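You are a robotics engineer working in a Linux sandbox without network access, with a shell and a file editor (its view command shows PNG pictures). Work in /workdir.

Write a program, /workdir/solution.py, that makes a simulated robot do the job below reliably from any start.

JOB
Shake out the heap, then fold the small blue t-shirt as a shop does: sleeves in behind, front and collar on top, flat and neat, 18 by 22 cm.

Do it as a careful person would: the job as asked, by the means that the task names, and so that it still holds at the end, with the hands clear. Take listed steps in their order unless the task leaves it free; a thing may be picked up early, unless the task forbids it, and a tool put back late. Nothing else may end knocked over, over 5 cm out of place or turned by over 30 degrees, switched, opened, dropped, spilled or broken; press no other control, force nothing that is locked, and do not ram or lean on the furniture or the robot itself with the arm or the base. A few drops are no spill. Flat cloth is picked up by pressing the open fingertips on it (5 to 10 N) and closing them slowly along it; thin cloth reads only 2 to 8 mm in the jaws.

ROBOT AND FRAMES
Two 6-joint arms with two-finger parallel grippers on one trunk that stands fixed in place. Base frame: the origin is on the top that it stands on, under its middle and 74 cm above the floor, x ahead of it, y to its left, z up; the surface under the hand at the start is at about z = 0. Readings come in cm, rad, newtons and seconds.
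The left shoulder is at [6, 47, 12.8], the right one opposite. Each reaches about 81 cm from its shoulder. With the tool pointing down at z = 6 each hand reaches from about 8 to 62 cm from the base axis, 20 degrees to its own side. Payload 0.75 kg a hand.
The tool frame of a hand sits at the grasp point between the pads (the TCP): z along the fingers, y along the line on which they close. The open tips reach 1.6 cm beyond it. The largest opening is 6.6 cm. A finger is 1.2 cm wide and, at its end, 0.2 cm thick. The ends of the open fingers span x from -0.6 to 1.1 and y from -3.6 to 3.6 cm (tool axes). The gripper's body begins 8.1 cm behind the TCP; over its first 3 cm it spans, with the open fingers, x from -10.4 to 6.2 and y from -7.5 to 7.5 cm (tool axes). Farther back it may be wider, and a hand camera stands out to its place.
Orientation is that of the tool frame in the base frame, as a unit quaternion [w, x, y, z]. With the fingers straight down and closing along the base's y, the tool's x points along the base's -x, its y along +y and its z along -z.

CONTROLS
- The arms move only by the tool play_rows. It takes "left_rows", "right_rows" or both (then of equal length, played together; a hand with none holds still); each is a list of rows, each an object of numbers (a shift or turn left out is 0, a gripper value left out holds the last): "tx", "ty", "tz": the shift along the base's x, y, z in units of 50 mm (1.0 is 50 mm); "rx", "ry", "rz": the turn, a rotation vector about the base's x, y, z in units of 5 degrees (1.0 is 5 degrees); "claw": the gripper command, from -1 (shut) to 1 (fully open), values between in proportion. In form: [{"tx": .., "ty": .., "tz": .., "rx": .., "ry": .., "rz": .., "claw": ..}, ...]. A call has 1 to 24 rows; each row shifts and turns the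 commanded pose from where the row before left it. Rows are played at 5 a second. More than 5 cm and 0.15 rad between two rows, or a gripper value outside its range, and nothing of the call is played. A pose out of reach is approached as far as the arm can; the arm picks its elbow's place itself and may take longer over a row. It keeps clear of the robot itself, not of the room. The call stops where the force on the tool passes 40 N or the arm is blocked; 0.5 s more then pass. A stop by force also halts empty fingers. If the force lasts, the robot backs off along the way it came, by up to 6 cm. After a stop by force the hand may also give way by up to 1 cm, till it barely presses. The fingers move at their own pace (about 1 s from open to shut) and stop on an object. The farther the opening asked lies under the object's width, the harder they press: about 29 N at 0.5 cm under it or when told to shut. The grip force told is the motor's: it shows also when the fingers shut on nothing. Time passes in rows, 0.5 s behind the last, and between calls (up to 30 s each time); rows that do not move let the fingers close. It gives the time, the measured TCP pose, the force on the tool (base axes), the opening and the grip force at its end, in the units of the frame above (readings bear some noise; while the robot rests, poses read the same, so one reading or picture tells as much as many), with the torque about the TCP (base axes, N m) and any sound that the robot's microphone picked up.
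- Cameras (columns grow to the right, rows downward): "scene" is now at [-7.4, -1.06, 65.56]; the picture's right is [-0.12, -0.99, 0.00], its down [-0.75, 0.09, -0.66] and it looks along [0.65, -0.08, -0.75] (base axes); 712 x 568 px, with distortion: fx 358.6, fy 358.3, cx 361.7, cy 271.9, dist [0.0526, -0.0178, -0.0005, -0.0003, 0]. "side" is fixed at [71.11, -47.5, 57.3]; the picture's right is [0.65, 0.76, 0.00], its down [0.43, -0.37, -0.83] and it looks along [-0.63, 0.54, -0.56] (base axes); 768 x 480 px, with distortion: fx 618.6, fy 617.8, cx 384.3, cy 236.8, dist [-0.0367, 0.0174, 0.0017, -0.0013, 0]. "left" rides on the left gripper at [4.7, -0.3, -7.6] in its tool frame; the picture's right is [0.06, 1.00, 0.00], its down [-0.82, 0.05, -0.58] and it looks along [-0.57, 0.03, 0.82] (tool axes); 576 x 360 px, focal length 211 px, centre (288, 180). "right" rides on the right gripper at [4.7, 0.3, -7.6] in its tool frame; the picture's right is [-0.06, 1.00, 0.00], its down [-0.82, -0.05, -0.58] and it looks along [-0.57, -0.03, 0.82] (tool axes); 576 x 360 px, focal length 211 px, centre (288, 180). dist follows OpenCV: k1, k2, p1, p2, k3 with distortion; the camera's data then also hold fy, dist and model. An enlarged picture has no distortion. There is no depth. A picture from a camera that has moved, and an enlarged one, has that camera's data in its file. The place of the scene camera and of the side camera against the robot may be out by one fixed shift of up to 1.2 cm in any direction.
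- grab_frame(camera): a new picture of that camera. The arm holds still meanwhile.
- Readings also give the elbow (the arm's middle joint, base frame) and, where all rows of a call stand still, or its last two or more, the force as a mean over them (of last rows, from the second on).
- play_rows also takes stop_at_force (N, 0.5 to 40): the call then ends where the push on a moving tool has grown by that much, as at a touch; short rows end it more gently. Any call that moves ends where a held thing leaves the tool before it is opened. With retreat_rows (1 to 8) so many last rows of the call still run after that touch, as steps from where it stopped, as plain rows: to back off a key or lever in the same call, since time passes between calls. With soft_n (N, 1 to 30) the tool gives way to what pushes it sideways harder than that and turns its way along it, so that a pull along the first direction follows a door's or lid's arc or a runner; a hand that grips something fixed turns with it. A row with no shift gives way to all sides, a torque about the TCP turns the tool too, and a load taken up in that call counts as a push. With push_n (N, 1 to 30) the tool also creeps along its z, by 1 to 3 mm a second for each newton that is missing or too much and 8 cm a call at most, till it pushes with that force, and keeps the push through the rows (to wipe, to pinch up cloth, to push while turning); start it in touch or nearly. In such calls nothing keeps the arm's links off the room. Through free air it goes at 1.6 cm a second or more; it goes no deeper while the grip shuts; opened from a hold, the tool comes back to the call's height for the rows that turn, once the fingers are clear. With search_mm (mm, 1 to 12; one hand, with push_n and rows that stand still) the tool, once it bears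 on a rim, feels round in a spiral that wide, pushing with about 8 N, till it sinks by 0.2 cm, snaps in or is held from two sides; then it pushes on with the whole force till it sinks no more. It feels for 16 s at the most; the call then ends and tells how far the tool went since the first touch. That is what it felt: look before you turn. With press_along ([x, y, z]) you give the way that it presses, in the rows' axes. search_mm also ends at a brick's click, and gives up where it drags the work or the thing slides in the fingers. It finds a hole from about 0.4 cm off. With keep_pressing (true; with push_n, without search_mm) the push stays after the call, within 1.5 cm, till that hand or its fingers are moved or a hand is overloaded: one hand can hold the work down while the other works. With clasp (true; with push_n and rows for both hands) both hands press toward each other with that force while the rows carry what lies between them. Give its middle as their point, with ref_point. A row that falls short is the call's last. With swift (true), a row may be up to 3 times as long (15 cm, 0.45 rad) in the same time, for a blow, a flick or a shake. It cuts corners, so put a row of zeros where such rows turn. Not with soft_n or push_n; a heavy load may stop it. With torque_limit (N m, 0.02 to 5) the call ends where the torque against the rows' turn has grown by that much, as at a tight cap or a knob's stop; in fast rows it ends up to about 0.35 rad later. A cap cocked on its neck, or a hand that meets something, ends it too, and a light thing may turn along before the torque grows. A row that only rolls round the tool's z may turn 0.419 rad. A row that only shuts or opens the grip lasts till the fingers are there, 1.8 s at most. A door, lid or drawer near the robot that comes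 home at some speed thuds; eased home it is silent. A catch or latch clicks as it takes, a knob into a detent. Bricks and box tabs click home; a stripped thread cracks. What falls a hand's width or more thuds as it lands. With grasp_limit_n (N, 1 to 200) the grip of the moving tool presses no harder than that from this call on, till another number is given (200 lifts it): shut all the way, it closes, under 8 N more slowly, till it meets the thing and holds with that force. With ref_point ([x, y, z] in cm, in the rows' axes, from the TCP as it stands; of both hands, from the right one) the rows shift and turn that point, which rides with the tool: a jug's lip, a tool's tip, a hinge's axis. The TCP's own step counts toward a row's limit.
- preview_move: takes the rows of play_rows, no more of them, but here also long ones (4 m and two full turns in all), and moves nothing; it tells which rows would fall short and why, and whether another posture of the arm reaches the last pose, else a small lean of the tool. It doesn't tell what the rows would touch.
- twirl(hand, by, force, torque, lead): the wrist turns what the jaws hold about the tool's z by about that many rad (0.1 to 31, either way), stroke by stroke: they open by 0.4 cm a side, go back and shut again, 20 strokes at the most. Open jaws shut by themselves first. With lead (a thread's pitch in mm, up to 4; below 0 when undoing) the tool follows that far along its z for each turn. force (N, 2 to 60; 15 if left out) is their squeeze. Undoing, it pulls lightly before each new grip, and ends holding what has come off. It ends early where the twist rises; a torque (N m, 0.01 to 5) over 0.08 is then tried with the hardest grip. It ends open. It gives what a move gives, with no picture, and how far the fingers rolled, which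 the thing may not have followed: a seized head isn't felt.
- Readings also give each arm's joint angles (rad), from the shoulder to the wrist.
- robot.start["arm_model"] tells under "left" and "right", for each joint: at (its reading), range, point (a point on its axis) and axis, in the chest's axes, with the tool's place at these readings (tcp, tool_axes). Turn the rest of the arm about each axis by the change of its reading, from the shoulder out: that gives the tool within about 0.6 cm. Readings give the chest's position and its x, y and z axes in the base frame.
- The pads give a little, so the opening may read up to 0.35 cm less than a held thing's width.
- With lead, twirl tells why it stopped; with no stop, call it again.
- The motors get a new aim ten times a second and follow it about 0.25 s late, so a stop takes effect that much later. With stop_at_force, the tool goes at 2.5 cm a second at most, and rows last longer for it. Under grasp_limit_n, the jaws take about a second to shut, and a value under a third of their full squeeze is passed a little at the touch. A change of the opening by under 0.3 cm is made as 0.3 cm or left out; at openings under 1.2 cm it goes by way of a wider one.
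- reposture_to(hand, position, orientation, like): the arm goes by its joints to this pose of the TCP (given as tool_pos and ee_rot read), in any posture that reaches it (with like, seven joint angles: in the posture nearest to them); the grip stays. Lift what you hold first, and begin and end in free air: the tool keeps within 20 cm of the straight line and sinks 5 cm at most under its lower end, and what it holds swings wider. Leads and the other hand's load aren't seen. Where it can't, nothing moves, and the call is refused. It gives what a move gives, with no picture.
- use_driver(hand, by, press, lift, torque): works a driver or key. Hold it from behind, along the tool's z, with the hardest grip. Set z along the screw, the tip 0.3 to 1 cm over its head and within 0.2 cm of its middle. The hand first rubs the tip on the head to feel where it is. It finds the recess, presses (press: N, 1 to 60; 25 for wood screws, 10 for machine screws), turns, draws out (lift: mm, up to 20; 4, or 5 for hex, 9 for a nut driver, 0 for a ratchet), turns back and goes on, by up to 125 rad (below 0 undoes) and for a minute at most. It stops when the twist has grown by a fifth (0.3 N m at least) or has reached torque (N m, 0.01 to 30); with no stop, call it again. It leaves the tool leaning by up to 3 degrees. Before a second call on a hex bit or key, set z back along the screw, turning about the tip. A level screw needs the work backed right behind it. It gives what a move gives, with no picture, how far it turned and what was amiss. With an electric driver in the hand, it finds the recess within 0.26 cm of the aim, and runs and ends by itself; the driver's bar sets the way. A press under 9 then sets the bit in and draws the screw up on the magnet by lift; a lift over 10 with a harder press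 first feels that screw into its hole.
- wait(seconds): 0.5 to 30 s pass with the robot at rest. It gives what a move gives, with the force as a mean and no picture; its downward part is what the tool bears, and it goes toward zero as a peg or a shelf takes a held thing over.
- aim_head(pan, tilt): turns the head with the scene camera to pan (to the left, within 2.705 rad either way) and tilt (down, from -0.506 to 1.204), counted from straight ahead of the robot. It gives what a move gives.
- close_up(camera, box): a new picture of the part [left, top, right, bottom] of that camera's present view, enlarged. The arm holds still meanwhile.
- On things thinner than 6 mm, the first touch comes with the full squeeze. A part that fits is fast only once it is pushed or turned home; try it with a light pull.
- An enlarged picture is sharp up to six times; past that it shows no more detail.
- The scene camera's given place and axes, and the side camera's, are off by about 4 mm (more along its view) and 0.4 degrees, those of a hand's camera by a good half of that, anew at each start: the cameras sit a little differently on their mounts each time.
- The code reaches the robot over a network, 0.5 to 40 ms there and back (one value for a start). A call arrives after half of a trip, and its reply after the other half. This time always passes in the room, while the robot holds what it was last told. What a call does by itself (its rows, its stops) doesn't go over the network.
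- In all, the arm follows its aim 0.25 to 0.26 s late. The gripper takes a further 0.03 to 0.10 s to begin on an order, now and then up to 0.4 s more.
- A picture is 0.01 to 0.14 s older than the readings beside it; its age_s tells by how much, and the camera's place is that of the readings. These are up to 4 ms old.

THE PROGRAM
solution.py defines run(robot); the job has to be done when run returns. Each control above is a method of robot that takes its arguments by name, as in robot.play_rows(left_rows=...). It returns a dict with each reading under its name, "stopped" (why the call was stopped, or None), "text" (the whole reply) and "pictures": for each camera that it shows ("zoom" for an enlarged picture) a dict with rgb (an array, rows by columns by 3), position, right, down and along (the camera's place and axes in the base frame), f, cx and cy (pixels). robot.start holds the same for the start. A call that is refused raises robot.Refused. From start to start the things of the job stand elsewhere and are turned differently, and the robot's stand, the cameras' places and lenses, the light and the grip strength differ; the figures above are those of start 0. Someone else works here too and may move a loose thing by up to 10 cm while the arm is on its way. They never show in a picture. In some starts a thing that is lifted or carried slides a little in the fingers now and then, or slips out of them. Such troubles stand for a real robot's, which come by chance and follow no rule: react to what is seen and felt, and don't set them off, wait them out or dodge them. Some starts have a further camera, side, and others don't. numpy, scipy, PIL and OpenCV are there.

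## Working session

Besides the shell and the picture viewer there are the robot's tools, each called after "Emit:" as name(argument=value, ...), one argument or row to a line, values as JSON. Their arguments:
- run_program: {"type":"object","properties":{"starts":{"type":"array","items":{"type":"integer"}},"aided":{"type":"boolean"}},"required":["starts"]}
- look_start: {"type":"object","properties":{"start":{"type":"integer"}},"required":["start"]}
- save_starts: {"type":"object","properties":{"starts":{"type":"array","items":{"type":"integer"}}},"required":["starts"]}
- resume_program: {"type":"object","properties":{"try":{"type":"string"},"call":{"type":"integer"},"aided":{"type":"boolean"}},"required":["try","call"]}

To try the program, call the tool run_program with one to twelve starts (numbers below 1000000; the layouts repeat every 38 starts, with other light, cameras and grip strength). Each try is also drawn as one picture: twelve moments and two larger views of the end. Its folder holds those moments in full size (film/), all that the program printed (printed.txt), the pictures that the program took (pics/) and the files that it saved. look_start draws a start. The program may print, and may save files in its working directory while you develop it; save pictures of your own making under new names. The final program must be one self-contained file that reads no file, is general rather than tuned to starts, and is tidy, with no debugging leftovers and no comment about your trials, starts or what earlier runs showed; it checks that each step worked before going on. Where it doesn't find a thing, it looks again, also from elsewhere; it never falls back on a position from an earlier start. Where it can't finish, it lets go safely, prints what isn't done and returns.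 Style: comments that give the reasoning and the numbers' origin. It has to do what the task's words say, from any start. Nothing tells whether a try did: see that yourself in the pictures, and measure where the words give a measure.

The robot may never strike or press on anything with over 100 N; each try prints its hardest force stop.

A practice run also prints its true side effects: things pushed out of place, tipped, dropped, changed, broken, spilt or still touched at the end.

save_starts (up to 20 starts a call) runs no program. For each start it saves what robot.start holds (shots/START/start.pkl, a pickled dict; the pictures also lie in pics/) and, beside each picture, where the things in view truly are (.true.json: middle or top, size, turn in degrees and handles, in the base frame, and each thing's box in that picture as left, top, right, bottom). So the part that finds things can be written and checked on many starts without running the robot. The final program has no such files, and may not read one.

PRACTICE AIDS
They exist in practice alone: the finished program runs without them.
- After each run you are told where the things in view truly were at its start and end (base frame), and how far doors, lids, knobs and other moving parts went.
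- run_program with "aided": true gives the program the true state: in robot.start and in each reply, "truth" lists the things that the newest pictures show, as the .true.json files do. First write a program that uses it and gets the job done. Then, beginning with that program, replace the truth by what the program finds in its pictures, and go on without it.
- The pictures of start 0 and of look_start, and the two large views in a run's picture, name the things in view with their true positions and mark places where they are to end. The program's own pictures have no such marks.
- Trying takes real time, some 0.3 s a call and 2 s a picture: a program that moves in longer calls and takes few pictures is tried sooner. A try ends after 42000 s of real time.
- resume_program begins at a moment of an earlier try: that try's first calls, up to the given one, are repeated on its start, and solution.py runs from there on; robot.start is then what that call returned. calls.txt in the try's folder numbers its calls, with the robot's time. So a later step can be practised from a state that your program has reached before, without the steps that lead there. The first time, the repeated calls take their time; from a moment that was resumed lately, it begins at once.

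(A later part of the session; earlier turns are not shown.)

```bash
        options[hand] = spots[high], turns[high], costs[high]
    return best_turns(options, obstacles)


def plan_carry(tips, wishes):
    """Turns near the wished ones for holding cloth at these places."""
    steps = np.stack([a.ravel() for a in mesh(*[np.arange(-0.9, 0.91, 0.15)] * 2, np.arange(-1.2, 1.21, 0.3))], -1)
    changes, costs = join(steps) @ DOWN, steps**2 @ [1, 1, 0.5]
    return best_turns({h: (tips[h], changes @ wishes[h], costs) for h in tips})[1] or wishes


# A stretch of a move. step: cm a row; tips: a place or a list of places for each hand; turns, openings: at its end.
Leg = namedtuple("Leg", "step tips turns openings", defaults=(None, None))
FAST = 4.6  # just under the 5 cm of a plain row
FREE = 8.0  # empty hands in free air take swift rows
SAMPLES = 61  # places worked out along a stretch
ROW = ("tx", "ty", "tz", "rx", "ry", "rz")  # in units of 5 cm and 5 degrees
JAWS = 6.6  # the largest opening


def claw(opening):
    return min(2 * opening / JAWS - 1, 1)


class Rig:
    """The robot, steered by the place of the fingertips."""

    def __init__(self, robot):
        self.robot, self.now = robot, dict(robot.start)
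        self.bias = np.zeros(3)  # from where the scene camera sees a thing to where the hands find it
        self.n = 0  #DEV

    def turn(self, hand):
        return Rotation.from_quat(np.roll(self.now[hand + "_ee_rot"], -1)).as_matrix()

    def tip(self, hand):
        return np.array(self.now[hand + "_tool_pos"]) + FINGER * self.turn(hand)[:, 2]

    def balls(self, hand):
        return spheres(hand, self.tip(hand), self.turn(hand))

    def width(self, hand):
        return self.now[hand + "_gripper_width"]

    def holds(self, hand):
        """Empty jaws shut to 0, while a single layer keeps them 0.3 mm open and a bunch up to 18."""
        return 0.02 < self.width(hand) < 1.8 and self.now[hand + "_gripper_force"] > 1

    def play(self, rows, **options):
        """Play the rows, 24 to a call; False if a call was stopped."""
        for first in range(0, len(next(iter(rows.values()))), 24):
            part = {h + "_rows": r[first:first + 24] for h, r in rows.items()}
            self.now.update(self.robot.play_rows(**part, **options))
            self.n += 1; r = self.now  #DEV
            LOG(f"  [{self.n}] t={r['t']} rows={len(next(iter(rows.values())))} stop={r['stopped']}", *[f"{h[0].upper()} {np.round(self.tip(h), 1).tolist()} F{r[h + '_contact_force']} w{r[h + '_gripper_width']} g{r[h + '_gripper_force']}" for h in rows])  #DEV
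            for line in r["text"].split("\n"):  #DEV
                if not line.startswith(("t:", "left_", "right_", "chest", "head pan", "left joints", "right joints")): LOG("     |", line)  #DEV
            if self.now["stopped"]:
                return False
        return True

    def apart(self, tips, angles):
        """The turns along a stretch. Its places are bent aside where an arm would near the other or the post."""
        inner = np.minimum(6 - abs(np.linspace(-6, 6, SAMPLES)), 1)  # the stretch's ends stay as planned

        def shove(room):
            # A moving arm trails its aim, so it gets 3 cm of room, except near an end that was planned with less.
            lack = np.maximum(np.minimum(3.0, min(room[0], room[-1]) + 2 * inner) - room, 0)
            return (ndimage.gaussian_filter1d(ndimage.maximum_filter1d(lack, 15), 3) * inner)[:, None]

        for tries in range(4, -1, -1):
            turns = {h: within_reach(h, tips[h], angles[h]) for h in tips}
            poses = {h: (tips[h], turns[h]) if h in tips else (self.tip(h), self.turn(h)) for h in HANDS}
            balls = {h: spheres(h, *poses[h]) for h in HANDS}
            away = shove(gap(balls["left"], balls["right"])) * unit((poses["left"][0] - poses["right"][0]) * [1, 1, 0])
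            bends = {h: SIDE[h] * away / len(tips) + shove(gap(balls[h], FIXTURES)) * flat(0.0) for h in tips}
            if not tries or max(abs(bend).max() for bend in bends.values()) < 0.2:
                return turns
            tips.update({h: tips[h] + bends[h] for h in tips})

    def move(self, *legs):
        """Follow the legs from the measured pose without a halt between them; False if a call was stopped."""
        hands, swift = list(legs[0].tips), any(leg.step > FAST for leg in legs)
        rows = {h: [] for h in hands}
        pose = {h: (self.tip(h), self.turn(h)) for h in hands}
        aim = {h: split(h, *pose[h]) for h in hands}
        t = np.linspace(0, 1, SAMPLES)
        for leg in legs:
            tips, angles, paths, effort = {}, {}, {}, 0
            for h in hands:
                marks = np.vstack([pose[h][0], leg.tips[h]])
                tips[h] = np.stack([np.interp(t, np.linspace(0, 1, len(marks)), m) for m in marks.T], -1)
                start, aim[h] = aim[h], split(h, tips[h][-1], leg.turns[h]) if leg.turns else aim[h]
                angles[h] = start + t[:, None] * (aim[h] - start)
            # The hands keep step: rows are spaced by whichever shifts or turns more (the limits allow 0.03 rad a cm).
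            for h, turns in self.apart(tips, angles).items():
                turns[0] = pose[h][1]
                paths[h], pose[h] = (tips[h] - FINGER * turns[..., 2], turns), (tips[h][-1], turns[-1])
                effort = np.maximum(effort, np.maximum(norm(np.diff(tips[h], axis=0)) / leg.step,
                                                       norm(turns_between(turns)) / (0.03 * max(leg.step, FAST))))
            effort = np.r_[0, np.cumsum(effort + 1e-6)]
            stops = np.interp(np.linspace(0, effort[-1], int(effort[-1] + 0.9) + 1), effort, np.arange(SAMPLES))
            stops = np.unique(np.r_[np.round(stops), SAMPLES - 1].astype(int))
            moves = {h: np.c_[np.diff(p[stops], axis=0), turns_between(r[stops])] for h, (p, r) in paths.items()}
            # What still passes a row's limit (5 cm and 0.15 rad, three times that if swift) is cut up.
            parts = np.max([np.maximum(norm(m[:, :3]) / 4.99, norm(m[:, 3:]) / 0.149) for m in moves.values()], 0)
            parts = np.maximum(np.ceil(parts / (3 if swift else 1)), 1).astype(int)
            for h, m in moves.items():
                for step in np.repeat(m / parts[:, None], parts, 0):
                    row = dict(zip(ROW, (np.r_[step[:3], np.degrees(step[3:])] / 5).tolist()))
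                    rows[h].append({**row, "claw": claw(leg.openings[h])} if leg.openings else row)
        LOG("  to", *[pose[h][0] for h in hands])  #DEV
        return self.play(rows, swift=swift)

    def release(self, hands, opening=3.0):
        """Open shut jaws, but not fully: wide fingers would push the cloth beside them."""
        shut = [h for h in hands if self.width(h) < 1.8 or self.now[h + "_gripper_force"] > 3]
        if shut:
            self.play({h: [{"claw": claw(max(opening, self.width(h) + 1.5))}] for h in shut})

    def press(self, hands, force, rows, shut=False):
        """Let the fingertips creep down for so many rows till they press; then shut them along the cloth if asked."""
        grip = {"grasp_limit_n": 18} if shut else {}  # holds the shirt's weight many times over, even in the fling
        self.play({h: [{"tz": 0}] * rows + [{"claw": -1}] * shut for h in hands},
                  push_n=force, press_along=[0, 0, -1], **grip)

    def wait(self, seconds):
        self.now.update(self.robot.wait(seconds=seconds))
        self.n += 1  #DEV

    def plan(self, grips):
        """(cost, turns) for these grips, clear of an arm that has none; the turns are None if there is no way."""
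        return plan_pinch(grips, np.vstack([FIXTURES] + [self.balls(h) for h in HANDS if h not in grips]))

    def head(self, pan, tilt):
        self.now.update(self.robot.aim_head(pan=pan, tilt=tilt))
        self.n += 1  #DEV

    def picture(self, camera="scene"):
        """A picture with the robot's own parts blacked out, so that they count as neither cloth nor table."""
        shot = dict(self.robot.grab_frame(camera=camera)["pictures"][camera])
        self.n += 1; LOG(f"  [{self.n}] pic", camera)  #DEV
        shot["rgb"] = rgb = np.array(shot["rgb"], np.uint8, order="C")
        if camera == "scene":
            shot["position"] = self.bias + shot["position"]
            for ball in np.vstack([self.balls(h)[1:] for h in HANDS]):
                depth = (ball[:3] - shot["position"]) @ shot["along"]
                centre = tuple(int(c) for c in project(shot, ball[:3]))
                cv2.circle(rgb, centre, int(shot["f"] * (ball[3] + 0.5) / max(depth, 5)), (0, 0, 0), -1)
        else:
            half = self.width(camera) / 2 * self.turn(camera)[:, 1]
            for side in (1, -1):
                # A finger's outline in its own hand's camera, in pixels from its tip.
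                outline = np.array([[-6, -7], [120, 22], [400, 45], [400, 300], [45, 300]]) * [side, 1]
                end = project(shot, self.tip(camera) + side * half)
                cv2.fillPoly(rgb, [(end + outline).astype(np.int32)], (0, 0, 0))
        return shot


# ---------------------------------------------------------------- seeing

# The cloth lies on a known plane, so pictures are resampled onto a grid on the table and measured in cm.
CELL = 0.2  # about one pixel of the scene camera
GRID = lattice(np.arange(-12, 75, CELL), np.arange(-50, 50, CELL))
NAP = 0.5 * UP  # the height of an edge of lying cloth
PRINT = 30.0  # cm2, the red print on the shirt's chest, which tells its front from its back


def project(shot, points):
    """The pixels of these points, by OpenCV's lens model; the clipping keeps points out of view out of the picture."""
    rays = points - np.asarray(shot["position"], float)
    depth = np.maximum(rays @ shot["along"], 1e-2)
    x, y = np.clip(rays @ shot["right"] / depth, -2, 2), np.clip(rays @ shot["down"] / depth, -2, 2)
    if shot.get("dist") is not None:
        k1, k2, p1, p2, k3 = shot["dist"]
        r2 = np.minimum(x * x + y * y, 2.5)
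        stretch = 1 + k1 * r2 + k2 * r2**2 + k3 * r2**3
        x, y = (x * stretch + 2 * p1 * x * y + p2 * (r2 + 2 * x * x),
                y * stretch + p1 * (r2 + 2 * y * y) + 2 * p2 * x * y)
    return np.stack([shot["f"] * x + shot["cx"], shot.get("fy", shot["f"]) * y + shot["cy"]], -1)


def sample(shot, points):
    """The colours at these points, with the camera's grain smoothed out."""
    pixels = project(shot, points).astype(np.float32)
    return cv2.remap(cv2.GaussianBlur(shot["rgb"], (0, 0), 0.6), pixels[..., 0], pixels[..., 1], cv2.INTER_LINEAR)


def largest(mask):
    labels, count = ndimage.label(mask)
    return labels == 1 + np.argmax(np.bincount(labels.ravel())[1:]) if count else mask


def is_blue(colours):
    """Blue leads red by 30 %, or by 42 levels where bright light pales it: more than a colour cast gives to grey."""
    r, g, b = np.moveaxis(colours.astype(float), -1, 0)
    return (b - r > np.minimum(0.3 * b + 4, 42)) & (g > r) & (b > g)


def is_bare(colours):
    """Wood or floor: neither bluish nor in deep shadow."""
    return (colours[..., 0] > 45) & (colours[..., 0] >= 0.95 * colours[..., 2])


View = namedtuple("View", "cloth front bare")


def see(shot, points=GRID + NAP):
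    """What the picture shows at these points: the shirt, its red print, and what is surely not shirt."""
    colours = sample(shot, points)
    blue = ndimage.binary_opening(is_blue(colours))
    shirt = largest(ndimage.binary_closing(blue, iterations=2))
    hull = np.zeros(shirt.shape, np.uint8)
    if shirt.any():
        cv2.fillConvexPoly(hull, cv2.convexHull(cv2.findNonZero(shirt.astype(np.uint8))), 1)
    # Wood in the cloth's shadow is reddish too, but darker than the print, and has much less blue than green.
    r, g, b = np.moveaxis(colours.astype(float), -1, 0)
    bright = r > 0.7 * b[shirt].sum() / max(shirt.sum(), 1)
    red = (r - g > np.minimum(0.4 * r + 6, 45)) & (r > b + 30) & (b > g - 10) & bright
    front = ndimage.binary_opening(red) & (hull > 0)
    shirt = ndimage.binary_fill_holes(largest(shirt | ndimage.binary_closing(shirt | front, iterations=2)))
    return View(shirt, front & shirt, ~shirt & is_bare(colours))


def area(mask):
    return mask.sum() * CELL**2


def covers(mask, points):
    """Which of these points lie on a mask of the grid."""
    cells = np.round((points - GRID[0, 0])[..., :2] / CELL).astype(int)
    return mask[tuple(np.moveaxis(np.clip(cells, 0, np.array(mask.shape) - 1), -1, 0))]


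class Table:
    """The straight edges of the table ahead of the robot; it may be shorter than the shirt, or stand askew."""

    def __init__(self, shot):
        # Rays fan out from the post. The wood ends where a ray first turns darker or less red, by 4 % a cell.
        rays = flat(np.radians(np.arange(-62, 63)))[:, None] * np.arange(12, 85, CELL)[:, None]
        colour = sample(shot, rays).astype(float)
        unknown = ndimage.binary_dilation((colour.max(-1) == 0) | covers(see(shot).cloth, rays), np.ones((3, 21)))
        slope = ndimage.gaussian_filter1d(np.log(colour + 10), 1.2, axis=1, order=1)
        step = (np.maximum(-slope[..., 0], 1.5 * (slope[..., 2] - slope[..., 0])) > 0.04) & ~unknown
        hits = rays[np.arange(len(rays)), np.minimum(step.argmax(1) + 1, rays.shape[1] - 1)][step.any(1)]
        self.bias = np.zeros(3)
        self.edges, normals = [(flat(0.0), 85.0)], flat(np.radians(np.arange(-100, 100, 0.5)))
        # An edge is a line through ten hits or more with fewer beyond it, which a shadow's rim is not.
        rest = hits
        while len(rest) >= 10:
            offsets = normals @ rest.T
            near = abs(offsets[:, :, None] - offsets[:, None, :]) < 2 * CELL
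            which, through = np.unravel_index(np.argmax(near.sum(-1) * (offsets > 25)), offsets.shape)
            on_line = near[which, through]
            if on_line.sum() < 10:
                break
            distance = offsets[which][on_line].mean()
            if (hits @ normals[which] > distance + 1.5).sum() < on_line.sum():
                self.edges.append((normals[which], distance))
            rest = rest[abs(offsets[which] - distance) > 1]

    def margin(self, points):
        """How far these points lie inside the nearest edge."""
        return np.min([distance - (points - self.bias) @ normal for normal, distance in self.edges], 0)


Corner = namedtuple("Corner", "point inward sharp")


def corners(mask):
    """The outline's convex corners, 3 cm apart or more. sharp is 0 on a straight edge and 0.25 at a right angle."""
    # Blurred to a pinch's size, the mask is as full on its outline as the angle there is wide.
    soft = cv2.GaussianBlur(mask.astype(np.float32), (0, 0), 1.4 / CELL)
    slope = np.stack([*np.gradient(soft), np.zeros_like(soft)], -1)
    lines = cv2.findContours(mask.astype(np.uint8), cv2.RETR_EXTERNAL, cv2.CHAIN_APPROX_NONE)[0]
    if not lines:
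        return []
    columns, rows = max(lines, key=len)[:, 0].T
    sharp = ndimage.gaussian_filter1d(0.53 - soft[rows, columns].astype(float), 1, mode="wrap")
    peaks = (sharp == ndimage.maximum_filter1d(sharp, int(6 / CELL), mode="wrap")) & (sharp > 0.05)
    return [Corner(GRID[r, c], unit(slope[r, c]), s) for r, c, s in zip(rows[peaks], columns[peaks], sharp[peaks])]


def outermost(mask, near, direction, radius):
    """The point of the mask that lies farthest in that direction, within the radius of a place."""
    points = GRID[mask]
    points = points[norm(points - level(near, 0)) < radius]
    if not len(points):
        raise Mishap("the cloth is not where it was expected")
    return points[np.argmax(points @ direction)]


def misfit(mask, start, end):
    """How badly the line from start to end fits the outline, with the cloth on its left (0: well, 2: not at all)."""
    along = start + np.linspace(0.15, 0.95, 25)[:, None, None] * (end - start)
    aside = np.array([1.0, 1.6, 2.2])[:, None] * np.cross(UP, unit(end - start))
    return 1 - covers(mask, along + aside).mean() + covers(mask, along - aside).mean()


def hems(mask):
    """Frames of the outline's stretches that look like the hem, best first, each with its left and right corner.

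    The hem is straight, as long as the body is wide (less its wrinkles), and a seam leaves each end about square.
    """
    found = []
    tips = [c.point for c in corners(mask) if c.sharp > 0.1]
    for left in tips:
        for right in tips:
            span = norm(left - right)
            if not BODY - 7 < span < BODY + 2:
                continue
            frame = Frame((left + right) / 2, wrap(bearing(left - right) - np.pi / 2))
            seams = 11 * flat(frame.angle + np.radians(np.arange(-21, 22, 3)))
            fault = (misfit(mask, left, right) + min(misfit(mask, left + seam, left) for seam in seams)
                     + min(misfit(mask, right, right + seam) for seam in seams))
            # Cloth drawn toward the robot has straight sides anyway, so a hem that lies sideways must fit better.
            if fault < (0.2 if abs(frame.u[0]) > 0.5 else 0.05):
                found.append((fault + 0.02 * abs(span - BODY), frame, (left, right)))
    return [f[1:] for f in sorted(found, key=lambda f: f[0])]


def edge_line(shot, frame, side, first, last):
    """(w at u = 0, slope) of the cloth's edge on one side between two u; None if under 3 cm of it are in plain view."""
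    us, ws = np.arange(-4, LENGTH + 4, CELL), side * np.arange(-26, 26, CELL)
    colours = sample(shot, frame.at(*mesh(us, ws), NAP[2]))
    cloth, bare = ndimage.binary_opening(is_blue(colours), iterations=2), is_bare(colours)
    index = len(ws) - 1 - cloth[:, ::-1].argmax(1)
    beyond = np.minimum(index[:, None] + np.arange(3, 6), len(ws) - 1)
    good = cloth.any(1) & np.take_along_axis(bare, beyond, 1).all(1) & (us > first) & (us < last)
    if good.sum() < 3 / CELL:
        return None
    us, ws = us[good], ws[index[good]] + side * CELL / 2
    # Bulges of over 0.5 cm lose their weight, and the 100 cm2 keep a short stretch from giving a wild slope.
    weights = np.ones(len(us))
    for _ in range(5):
        middle = np.average(us, weights=weights), np.average(ws, weights=weights)
        slope = (weights * (us - middle[0]) * (ws - middle[1])).sum() / ((weights * (us - middle[0])**2).sum() + 100)
        line = np.array([middle[1] - slope * middle[0], slope])
        weights = 1 / (1 + ((ws - line[0] - slope * us) / 0.5)**2)
    return line


EOF
cat > src/p2.py <<'EOF'
# ---------------------------------------------------------------- handling the cloth

TOP = 47.0  # from this height the shirt's length hangs free
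PARK = {h: np.array([27.0, 35.0 * SIDE[h], 19.0]) for h in HANDS}  # beside the sleeves, out of the head's way
AHEAD = (0, 0.85)  # the head's pan and tilt that show the table from the post to beyond the shirt
SHUT = dict.fromkeys(HANDS, 0.0)
Held = namedtuple("Held", "point offset")  # the pinched spot as the head sees it, and from there to the hand's tip


class Hold:
    """The hands that hold the shirt, and how they stand to the line between them."""

    def __init__(self, rig, angle):
        self.hands = [h for h in HANDS if rig.holds(h)]
        if not self.hands:
            raise Mishap("the shirt is not in the fingers")
        left, right = rig.tip(self.hands[0]), rig.tip(self.hands[-1])
        self.span, self.height = norm(left - right), (left[2] + right[2]) / 2
        self.frame = Frame((left + right) / 2, wrap(bearing(left - right) - np.pi / 2) if self.span else angle)
        self.yaws = {h: split(h, rig.tip(h), rig.turn(h))[2] - self.frame.angle for h in self.hands}

    def at(self, frame, u, z):
        """The hands' places with the held line across a frame; a single hand keeps to its own side."""
        return {h: frame.at(u, SIDE[h] * max(self.span / 2, 5), z) for h in self.hands}

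    def path(self, start, end, heights):
        """Places for the hands while the held line slides and turns from one frame to the other."""
        steps = []
        for t in np.linspace(0, 1, 9)[1:]:
            between = Frame(start.origin * (1 - t) + end.origin * t, start.angle * (1 - t) + end.angle * t)
            steps.append(self.at(between, 0, heights(t)))
        return {h: [step[h] for step in steps] for h in self.hands}

    def turns(self, frame, u, z, lean):
        """Turns that keep the cloth untwisted as far as the wrists allow, the fingers leaning toward the collar."""
        tips, wishes = self.at(frame, u, z), {}
        for h, tip in tips.items():
            yaw = heading(h, tip) + np.clip(self.yaws[h] + frame.angle - heading(h, tip), -1.7, 1.7)
            wishes[h] = spin(-lean * frame.w) @ join(yaw * UP)
        return plan_carry(tips, wishes)


class Bench:
    """Looking at the cloth, pinching it and letting it go."""

    def __init__(self, robot):
        self.rig = Rig(robot)
        self.shot = self.view = None  # the head's last look
        self.table = self.place = None  # place: the frame in which the shirt is to be spread
        self.released = []  # where the hands last let go
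        self.errors = []  # the scene camera's bias, as each hand's camera has found it

    def survey(self):
        """Find the table's edges and the best place on it for the spread shirt."""
        self.park()
        self.rig.head(*AHEAD)
        self.table = Table(self.rig.picture())
        self.choose_place()
        LOG("table", [(round(float(np.degrees(bearing(n))), 1), round(float(d), 1)) for n, d in self.table.edges])  #DEV

    def choose_place(self):
        """Weigh the hem's room before the post against the arms' reach and the shirt's room on the table."""
        places = lattice(np.arange(5.5, 16, 0.5), np.arange(-7, 8)).reshape(-1, 3)
        # Nearer than 13 cm to the post the hands must lean to reach the hem, and nearer than 10.5 they get cramped.
        cost = 0.6 * np.maximum(13 - places[:, 0], 0)**2 + 16 * np.maximum(10.5 - places[:, 0], 0)
        for side in (1, -1):
            # Hem corner (by the other hand), cuff, cuff when folded, shoulder; upright, a hand reaches 59 cm.
            for u, w, hand in ((1.5, 15, -1), (32, 23, 1), (32, -4, 1), (40, 7.5, 1)):
                reach = norm((places + [u, side * w, 0] - SHOULDER[HAND[side * hand]])[:, :2])
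                cost += np.maximum(reach - 59, 0)**2 / 20
            # A cuff over the edge does little harm, the shoulders over it take a step more.
            for u, w, weight in ((32, 23, 1), (LENGTH, 8, 6)):
                cost += weight * np.maximum(1.5 - self.table.margin(places + [u, side * w, 0]), 0)**2
        self.place = Frame(places[np.argmin(cost)], 0)
        LOG("place", self.place.origin, cost.min(), "bias", self.rig.bias)  #DEV

    def look(self):
        """The shirt's mask. If it is not ahead (even heaped it covers over 100 cm2), the head looks about."""
        if self.errors:
            self.rig.bias = self.table.bias = np.median(self.errors, 0)
            self.choose_place()
        for elsewhere in (None, (0.5, 1.0), (-0.5, 1.0), (0, 1.2)):
            if elsewhere:
                self.rig.head(*elsewhere)
            self.shot = self.rig.picture()
            self.view = see(self.shot)
            if elsewhere:
                self.rig.head(*AHEAD)
            if area(self.view.cloth) > 100:
                LOG("look area", area(self.view.cloth), "fish", area(self.view.front))  #DEV
                return self.view.cloth
        raise Mishap("the shirt is not in sight")

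    def realign(self, hand, grip, learn):
        """The shift after which the hand's own camera sees the same outline round the grip as the head did.

        That camera shares the soft arm's errors with the fingers, so it shows where they will really land.
        """
        def square(cells):
            return lattice(*[np.arange(-cells, cells + 1) * CELL] * 2)

        # A pattern of 5 cm round the grip is sought up to 3 cm off, the sum of the cameras' and the arm's errors.
        view, near, shifts = see(self.rig.picture(hand), level(grip.point, 0) + NAP + square(40)), square(25), square(15)
        pattern = (2.0 * covers(self.view.cloth, grip.point + near) - 1) * np.exp(-(norm(near) / 3.5)**2)
        seen = view.cloth.astype(np.float32) - view.bare
        score = cv2.matchTemplate(seen, pattern.astype(np.float32), cv2.TM_CCORR)
        score /= cv2.matchTemplate(abs(seen), abs(pattern).astype(np.float32), cv2.TM_CCORR) + 50
        # A straight edge fits all along itself; the small cost of a shift settles that.
        best = np.unravel_index(np.argmax(score - 0.012 * norm(shifts)**2), score.shape)
        LOG("realign", hand, grip.point, shifts[best], float(score[best]))  #DEV
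        if learn and score[best] > 0.8:
            self.errors.append(self.rig.bias + shifts[best])
        return shifts[best]

    def nearest_tip(self, hand, grip):
        """The most pointed free end that the hand's own camera sees near the grip.

        A heap is too high for its outline to look alike from two sides, so it cannot be realigned.
        """
        view = see(self.rig.picture(hand))
        heap = largest(ndimage.binary_opening(~view.bare, iterations=2) & (norm(GRID - grip.point) < 16))
        tips = [c for c in corners(heap) if norm(c.point - grip.point) < 8
                and covers(view.cloth, c.point + c.inward) and self.table.margin(c.point) > 0]
        if not tips:
            return grip
        best = max(tips, key=lambda c: 30 * c.sharp - norm(c.point + 2.0 * c.inward - grip.point))
        LOG("tip", hand, grip.point, "->", best.point, best.sharp)  #DEV
        return tip_grip(best, 2.0, grip.opening)

    def was_moved(self, grips):
        """Whether cloth now lies near the grips where the last look showed bare table."""
        near = np.any([norm(GRID - g.point) < 12 for g in grips.values()], 0)
        bare = ndimage.binary_erosion(self.view.bare, iterations=7)  # 1.4 cm are within realign's range
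        return area(near & bare & is_blue(sample(self.rig.picture(), GRID + NAP))) > 8

    def pinch(self, grips, heap=False):
        """Pinch the cloth with each hand of grips; what each holds, or None if one stays empty."""
        rig, hover = self.rig, 8.0 if heap else 4.0  # just above the cloth, where the hand's camera sees the spot
        turns = rig.plan(grips)[1]
        LOG("pinch", {h: np.round(g.point[:2], 1).tolist() for h, g in grips.items()}, "cost", 0)  #DEV
        if turns is None:
            raise Mishap("the cloth is out of reach")
        LOG("  turns", {h: np.degrees(split(h, grips[h].point, turns[h])).round().tolist() for h in grips})  #DEV
        aims, shifts, empty = dict(grips), dict.fromkeys(grips, np.zeros(3)), list(grips)

        def at(z):
            return {h: spot_of(aims[h], turns[h]) + z * UP for h in empty}

        legs = [Leg(FREE, at(hover + 6), turns, {h: g.opening for h, g in grips.items()}), Leg(3.0, at(hover))]
        if any(rig.tip(h)[2] < 12 for h in grips):  # a low hand first rises out of the cloth
            legs.insert(0, Leg(2.5, {h: rig.tip(h) + 7 * UP - 2 * rig.turn(h)[:, 2] for h in grips}))
        rig.move(*legs)
        if any(norm(rig.tip(h) - aim) > 4 for h, aim in at(hover).items()):
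            raise Mishap("a hand did not get to the cloth")
        if self.was_moved(grips):
            raise Mishap("the shirt was moved")
        if heap:
            better = {h: self.nearest_tip(h, g) for h, g in grips.items()}
            grips = better if rig.plan(better)[1] else grips
        # A pinch misses where it lands short or only one fingertip presses. So each new try goes farther in, presses
        # longer and tilts the hand one way or the other, by the 6 degrees that it may be off.
        for attempt, tilt in enumerate((0, 0.12, -0.1)):
            for h in empty:
                grip = grips[h]
                if not heap:
                    shifts[h] = self.realign(h, grip, learn=not attempt)
                aims[h] = grip._replace(point=grip.point + shifts[h] + 0.7 * attempt * grip.inward,
                                        finger=grip.finger + 0.3 * attempt * unit(grip.finger))
            legs = []
            cramped = any(gap(spheres(h, aim, turns[h]), FIXTURES) < 0.5 for h, aim in at(0).items())
            if cramped or heap and not attempt:
                better = rig.plan({h: aims[h] for h in empty})[1]
                LOG("replan", better is not None)  #DEV
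                if better is None:
                    raise Mishap("the cloth is out of reach")
                turns.update(better)
                legs.append(Leg(FREE, at(hover), turns))
            tilted = {h: spin(np.copysign(1, turns[h][:, 1] @ aims[h].finger) * tilt * np.cross(turns[h][:, 1], UP))
                      @ turns[h] for h in empty}
            rig.move(*legs, Leg(2.5, at(2.6), tilted), Leg(1.0, at(0.7)))  # the hand sags up to 1 cm: slow at the end
            rig.press(empty, 6, 4 + 3 * attempt, shut=True)  # the sheet's 5 to 10 N, as friction adds some
            empty = [h for h in empty if not rig.holds(h)]
            if not empty:
                return {h: Held(rig.tip(h) + finger_of(aims[h], turns[h]) - shifts[h], shifts[h] + rig.tip(h)[2] * UP)
                        for h in grips}
            LOG("EMPTY", empty)  #DEV
            wider = {h: grips[h].opening + 0.6 * (attempt + 1) for h in empty}
            rig.move(Leg(3.0, {h: rig.tip(h) + 7 * UP for h in empty}, None, wider),
                     Leg(3.0, {h: rig.tip(h) + 5 * UP for h in empty}))
        return None

    def park(self, hands=HANDS, onward=None):
        """Draw the fingers back along their own line, so that no cloth comes along, and take the hands aside.

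        onward: a stroke that a hand makes first, to lay down the end that it held.
        """
        rig = self.rig
        for _ in range(2):
            first, back = {}, {}
            for h in hands:
                for share in (1, 0.5, 0):  # more nearly straight up where the post is in the way
                    first[h] = rig.tip(h) + share * (onward or {}).get(h, 0)
                    back[h] = first[h] - 4 * rig.turn(h)[:, 2] * [share, share, 1]
                    if gap(spheres(h, back[h], rig.turn(h)), FIXTURES) > SLACK:
                        break
            legs = [Leg(2.0, back), Leg(FAST, {h: level(back[h], max(back[h][2], 10)) for h in hands}),
                    Leg(FREE, {h: PARK[h] for h in hands}, {h: join(heading(h, PARK[h]) * UP) for h in hands})]
            if onward:
                legs.insert(0, Leg(1.5, first))
            if rig.move(*legs):
                break
            onward = None

    def park_idle(self, hold):
        """Take a hand that holds nothing out of the way; the list of such hands."""
        idle = [h for h in HANDS if h not in hold.hands]
        self.rig.release(idle)
        if any(norm(self.rig.tip(h) - PARK[h]) > 4 for h in idle):
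            self.park(idle)
        return idle

    def let_go(self, onward=None):
        """Open both hands and park them. A shirt held aloft is first laid down, well away from the table's edge."""
        rig, place = self.rig, self.place
        for _ in range(3):
            if any(rig.holds(h) and rig.tip(h)[2] > 12 for h in HANDS):
                LOG("ALOFT")  #DEV
                hold, onward = Hold(rig, place.angle), None
                self.park_idle(hold)
                rig.move(Leg(FAST, hold.at(place, 16, TOP), hold.turns(place, 16, TOP, 0.7), SHUT),
                         Leg(FAST, hold.at(place, 8, 5), hold.turns(place, 8, 5, 0.4)))
        self.released = [level(rig.tip(h), 0) for h in HANDS]
        rig.release(HANDS, 2.0 if onward else 3.0)
        if any(norm(rig.tip(h) - PARK[h]) > 4 for h in HANDS):
            self.park(HANDS, onward)


# ---------------------------------------------------------------- shaking out

Hang = namedtuple("Hang", "sag length aside front")


class Shaking(Bench):
    """From a heap to a shirt that lies flat on its face at its place."""

    def __init__(self, robot):
        super().__init__(robot)
        self.flings = 0  # since the last package
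        self.mishaps = 0  # since the last fling

    def choose_tips(self, mask):
        """Grips on two ends of the heap that are pointed, far apart and not those just held; on one if need be."""
        rig = self.rig
        tips = [c for c in corners(mask) if self.table.margin(c.point + 2 * c.inward) > 1]
        grips = [tip_grip(c, 2.0, 5.0) for c in tips]
        # Worth is counted in cm of span: a right angle is worth 10, an awkward pose costs 3 a unit.
        worth = [40 * min(c.sharp, 0.27) + 0.5 * min([25] + [norm(c.point - p) for p in self.released]) for c in tips]
        pairs = sorted(((worth[i] + worth[j] + min(norm(a.point - b.point), 34), i, j)
                        for i, a in enumerate(tips) for j, b in enumerate(tips)
                        if norm(a.point - b.point) > 13 and bearing(a.point - b.point) > 0), reverse=True)
        best = (-np.inf, None)
        for value, i, j in pairs[:12]:
            if value > best[0]:
                in_file = abs(unit(tips[i].point - tips[j].point)[1]) < 0.3  # then either hand can take either end
                for left, right in ((i, j), (j, i))[:1 + in_file]:
                    both = {"left": grips[left], "right": grips[right]}
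                    best = max(best, (value - 3 * rig.plan(both)[0], both), key=lambda b: b[0])
        if best[1] is None:
            singles = [(w - 3 * rig.plan({h: g})[0], {h: g}) for w, g in zip(worth, grips) for h in HANDS]
            best = max([best] + singles, key=lambda b: b[0])
        if best[1] is None:
            raise Mishap("no end of the shirt is in reach")
        return best[1]

    def hem_grips(self, frame, ends, swap):
        """Grips over the hem, a finger's width from its corners; with swap, the shirt will be turned over."""
        grips = {}
        for side, end in zip((1, -1), ends):
            hand, out = HAND[-side if swap else side], side * frame.w
            # At the shirt's place the arms head 1.2 rad inward.
            later = wrap(self.place.angle - frame.angle - np.pi * swap) + heading(hand, end) + 1.2 * SIDE[hand]
            grips[hand] = edge_grip(end - 1.2 * out, frame.u, 2.0, frame.u - 0.5 * out, later)
        return grips

    def choose_hem(self, mask):
        """Grips on a hem that shows and can be brought round without crossing the arms, or None."""
        for frame, ends in hems(mask):
            if min(self.table.margin(np.array(ends))) < 0.5:
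                continue
            for swap in (True, False) if area(self.view.front) > PRINT / 4 else (False, True):
                grips = self.hem_grips(frame, ends, swap)
                if abs(wrap(self.place.angle - frame.angle - np.pi * swap)) < 1.9 and self.rig.plan(grips)[1]:
                    return grips
        return None

    def room(self, aside):
        """How far ahead of the shirt's place there is table for a bundle 16 cm wide."""
        us = np.arange(15, 42.0)
        inside = np.minimum(*[self.table.margin(self.place.at(us, aside + w)) for w in (8, -8)]) > 2.5
        return us[inside].max(initial=15)

    def hanging(self, hold):
        """How the cloth hangs: the sag of its upper edge, its lowest end's depth and place, the print's area."""
        middle = np.mean([self.rig.tip(h) for h in hold.hands], 0)
        drops, ws = np.arange(-2, middle[2] + 2, CELL), np.arange(-30, 30, CELL)
        view = see(self.rig.picture(), middle + ws[:, None] * self.place.w - drops[:, None, None] * UP)
        centre, rows = view.cloth[:, abs(ws) < 2].any(1), np.flatnonzero(view.cloth.any(1))
        if not centre.any():
            return Hang(0.0, LENGTH, 0.0, 0.0)
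        return Hang(drops[centre.argmax()], drops[rows[-1]], ws[view.cloth[rows[-1]]].mean(), area(view.front))

    def hang_up(self, by_hem, shake):
        """Lift the shirt by what the hands hold, shake it if asked, and pull it taut; (the hold, how it hangs)."""
        rig, place = self.rig, self.place
        hold = Hold(rig, place.angle)
        idle = self.park_idle(hold)
        # It hangs over the table, should it slip, and in the head's view. From one hand it hangs longer.
        u, top = min(20 if by_hem else 28, self.room(0) - 3), TOP + 6 * len(idle)
        path = hold.path(hold.frame, Frame(place.at(u, 0), place.angle),
                         lambda t: hold.height + (top - hold.height) * t**0.7)
        legs = [Leg(6, path, hold.turns(place, u, top, 0.7), SHUT)]
        if shake:  # two jerks down and up, in rows nearly as long as swift allows
            legs += [Leg(14, hold.at(place, u + ahead, top + z)) for ahead, z in ((4, -7), (-2, 2), (4, -7), (0, 0))]
        rig.move(*legs)
        for tries in (2, 1, 0):
            if not all(rig.holds(h) for h in hold.hands):
                LOG("SLIP")  #DEV
                return self.hang_up(by_hem, False)
            if tries == 2:
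                rig.wait(1.0)  # about one swing of the cloth
            hang = self.hanging(hold)
            span = norm(rig.tip(hold.hands[0]) - rig.tip(hold.hands[-1]))
            LOG("hang span", span, "sag", hang.sag, "length", hang.length, "aside", hang.aside, "fish", hang.front)  #DEV
            # The length of a parabola with that sag; the hem's is known.
            taut = min(np.hypot(span, 2.3 * max(hang.sag, 0)), 44)
            if by_hem:
                taut = BODY - 1.5 if hang.sag > 1.5 and tries == 2 else 0
            if idle or not tries or taut < span + SLACK:
                break
            hold.span = taut + 0.5
            rig.move(Leg(3, hold.at(place, u, top), hold.turns(place, u, top, 0.7)))
        return hold, hang

    def lay_out(self, hold, hang):
        """Set the lowest end down far out and draw the rest toward the robot, sinking as fast; the hands keep hold."""
        place = self.place
        high = float(np.clip(hang.length, 18, TOP + 2)) + 3
        run = min(high + 3, self.room(hang.aside))
        low = max(high - 0.92 * run, 2.0)
        self.rig.move(Leg(FAST, hold.at(place, run, high), hold.turns(place, run, high, 0.6)),
                      Leg(5.5, hold.at(place, 2, low), hold.turns(place, 2, low, 0.4)))

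    def regrasp(self, mask, age):
        """Keep one grip, and take the end that lies farthest from it with the other hand; the grips' new ages.

        What hung lowest is a true corner of the shirt, so this leads to the corners of the hem in a few rounds.
        """
        rig, options = self.rig, []
        for corner in corners(mask):
            ahead = self.place.of(corner.point)[0]
            if ahead > 11 and self.table.margin(corner.point + corner.inward) > 0:  # clear of the holding hands
                for hand in [h for h in HANDS if not rig.holds(h)] or HANDS:
                    apart = norm(corner.point - level(rig.tip(HAND[-SIDE[hand]]), 0))
                    # A grip that has lasted two rounds, or holds a thick bunch, is the one to give up.
                    stale = 30 * (age[hand] >= 2) + 25 * max(rig.width(hand) - 0.5, 0)
                    worth = ahead + 0.6 * apart + 30 * min(corner.sharp, 0.25) + stale
                    options.append((worth, hand, tip_grip(corner, 1.7, 4.4)))
        if not options:
            raise Mishap("the shirt shows no free end")
        options = sorted(options, key=lambda o: -o[0])[:5]
        _, hand, grip = max(options, key=lambda o: o[0] - 3 * rig.plan({o[1]: o[2]})[0])
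        LOG("regrasp", hand, grip.point)  #DEV
        rig.release([hand])
        self.pinch({hand: grip})
        return {h: 0 if h == hand else age[h] + 1 for h in HANDS}

    def turn_round(self, hold):
        """The back faces the robot: lay the hem down a quarter turned; grips to take it up with the hands swapped."""
        LOG("TURN")  #DEV
        rig = self.rig
        far = self.table.margin(np.zeros(3)) - 4
        hold.span = min(hold.span, far - 11)  # the hem must fit between the post and the table's edge
        x = min(28.0, far - hold.span / 2)
        side = max((1, -1), key=lambda s: self.table.margin(np.array([x + hold.span / 2, 20.0 * s, 0])))
        frame = Frame((x, -5.0 * side), side * np.pi / 2)
        path = hold.path(Hold(rig, 0).frame, Frame(frame.at(22, 0), frame.angle), lambda t: TOP - 12 * t * t)
        low, end = hold.at(frame, 9, 8), hold.at(frame, 0, 1.3)
        rig.move(Leg(FAST, path, hold.turns(frame, 22, TOP - 12, 0.3)),
                 Leg(FAST, {h: [low[h], end[h]] for h in HANDS}, hold.turns(frame, 0, 1.3, 0.3)))
        self.let_go()
        mask = self.look()
        zoom(self)  #DEV
        ends = [outermost(mask, end[h], SIDE[h] * frame.w - frame.u, 6) for h in HANDS]
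        return self.hem_grips(frame, ends, swap=True)

    def fling(self, hold):
        """Swing the shirt out by its hem and draw it back, so that it settles flat, the collar first."""
        place = self.place
        hold.span += 0.5
        self.flings, self.mishaps = self.flings + 1, 0
        # Out by the shirt's length, then down at 45 degrees, on which cloth is laid without being dragged or heaped.
        self.rig.move(Leg(13, hold.at(place, 45, TOP), hold.turns(place, 45, TOP, 0.7)),
                      Leg(9, hold.at(place, 33, 36)),
                      Leg(6, hold.at(place, 13, 12.5), hold.turns(place, 2, 1.3, 0.65)),
                      Leg(4, hold.at(place, 2, 1.3)))

    def shake_out(self, mask, frame):
        """Work from any two ends toward the hem's corners, and fling the shirt out by these.

        frame: that of a shirt whose lower body already lies flat, or None.
        """
        hem, age = self.choose_hem(mask), dict.fromkeys(HANDS, 0)
        if hem is None and frame:
            ends = [outermost(mask, frame.at(0, side * BODY / 2), side * frame.w - frame.u, 6) for side in (1, -1)]
            hem = self.hem_grips(frame, ends, swap=False)
        if hem is None:
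            LOG("== tips")  #DEV
            self.pinch(self.choose_tips(mask), heap=True)
        for step in range(9):  # a tangle that lasts so long is better begun afresh
            if self.rig.now["t"] > GIVE_UP:
                break
            if hem:
                LOG("== hem")  #DEV
                self.rig.release(HANDS)
                self.pinch(hem)
                age = dict.fromkeys(HANDS, 0)
            hold, hang = self.hang_up(bool(hem), shake=bool(hem) or step == 0)
            # It was the hem if the hands are the body's width apart and about the whole length hangs from them.
            if hem and hold.span > BODY - 7 and hang.length > LENGTH - 8.5:
                if hang.front > PRINT / 4:
                    self.fling(hold)
                    break
                hem = self.turn_round(hold)
                continue
            self.lay_out(hold, hang)
            mask = self.look()
            zoom(self)  #DEV
            hem = self.choose_hem(mask)
            if hem is None:
                age = self.regrasp(mask, age)
        self.let_go()


# ---------------------------------------------------------------- folding

SEAM, FOLD = 21, 36  # up to which u a side is straight: an open one below its sleeve, a folded one below the shoulder


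class Folding(Shaking):
    """From the spread shirt to the package."""

    def __init__(self, robot):
        super().__init__(robot)
        self.packages = 0

    def edge(self, frame, side, first, last):
        line = edge_line(self.shot, frame, side, first, last)
        if line is None:
            raise Mishap("the shirt's edges are hidden")
        return line

    def squared(self, frame, sides):
        """(frame, width, length): laid along the edges on these sides (side -> last u), from the hem's middle."""
        points = GRID[self.view.cloth]
        for _ in range(2):
            us, ws = frame.of(points)
            hem = np.percentile(us, 1)
            frame = Frame(frame.at(hem, np.median(ws[us < hem + 20])), frame.angle)
            slope = np.mean([self.edge(frame, side, 3, last)[1] for side, last in sides.items()])
            frame = Frame(frame.origin, frame.angle + slope)
        us, ws = frame.of(points)
        left, right = (self.edge(frame, side, 3, SEAM) @ [1, 12] for side in (1, -1))  # in the stretch's middle
        hem = np.median([us[abs(ws - w) < 0.5].min(initial=9) for w in np.linspace(right + 2, left - 2, 9)])
        return Frame(frame.at(hem, (left + right) / 2), frame.angle), left - right, us.max() - hem

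    def depth(self, frame):
        """How far from the hem the folded sides are borne by the table."""
        us = np.arange(10, 60, CELL)
        return us[np.minimum(*[self.table.margin(frame.at(us, w)) for w in (8, -8)]) > 0].max(initial=10)

    def spread(self, mask):
        """(the frame of a shirt whose lower body lies flat, or None; whether all of it is fit to fold)."""
        try:
            frame, width, length = self.squared(self.place, {1: SEAM, -1: SEAM})
        except Mishap:
            return None, False
        # The body's shape, less 2 cm all round, must be covered as far as it is on the table; the shoulders slope.
        us, ws = mesh(np.arange(2, 39, 0.5), np.arange(-14, 14.1, 0.5))
        body = covers(mask, frame.at(us, ws)) | (self.table.margin(frame.at(us, ws)) < 1)
        low, high = body[us < 20].mean(), body[(us > 20) & (us < 40.5 - 0.5 * abs(ws))].mean()
        LOG("spread?", frame.origin, np.degrees(frame.angle), "width", width, "length", length, "low", low, "high", high, "sleeves", np.array([(side * frame.of(GRID[mask])[1]).max() for side in (1, -1)]))  #DEV
        if not (BODY - 3.5 < width < BODY + 2 and low > 0.97 and length > min(33, self.depth(frame) - 2)):
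            return None, False
        in_reach = abs(frame.angle - self.place.angle) < 0.25 and norm(frame.origin - self.place.origin) < 6
        whole = length > min(LENGTH - 3.5, self.depth(frame) - 1) and high > 0.95
        for side in (1, -1):
            # A sleeve that does not show may lie under the chest, and would end on top. Three flings would free it.
            shows = (side * frame.of(GRID[mask])[1]).max() > width / 2 + 1.2
            whole &= shows or self.flings > 2 or self.table.margin(frame.at(30, side * 19)) < 1
        return frame, in_reach and whole and area(self.view.front) < PRINT / 6 and self.mishaps < 2

    def fold_line(self, frame, side, first):
        """(distance from the frame's axis at the hem, slope) of the line on which a side is to be folded."""
        # The strip gets 18 cm wide where it is halved, and a little wider above, so that the upper half hides the
        # lower. Shoulders that hang over the table's edge flare by themselves, so there it is kept narrower.
        overhang = np.clip(LENGTH - self.depth(frame), 0, 8)
        strip = np.array([WIDE - 1.4, 0.055 - 0.008 * overhang])
        if not first:
            return strip + side * self.edge(frame, -side, 1, FOLD)
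        # The collar's two corners show where the middle is up there. Lifting the side draws the shirt 0.8 cm after it.
        tips = [frame.of(c.point) for c in corners(self.view.cloth)]
        collar = [w for u, w in tips if u > LENGTH - 5 and abs(w) < WIDE / 2]
        LOG("collar", np.array(collar))  #DEV
        return strip / 2 + [0.8, side * np.mean(collar) / LENGTH if len(collar) == 2 else 0]

    def side_grips(self, frame, width, side):
        """Grips on a side: its own hand takes the cuff, the other one reaches across to the seam by the hem."""
        mask, out = self.view.cloth, side * frame.w
        seam = edge_line(self.shot, frame, side, 1, 12)
        corner = outermost(mask, frame.at(0, side * width / 2), out - frame.u, 6)
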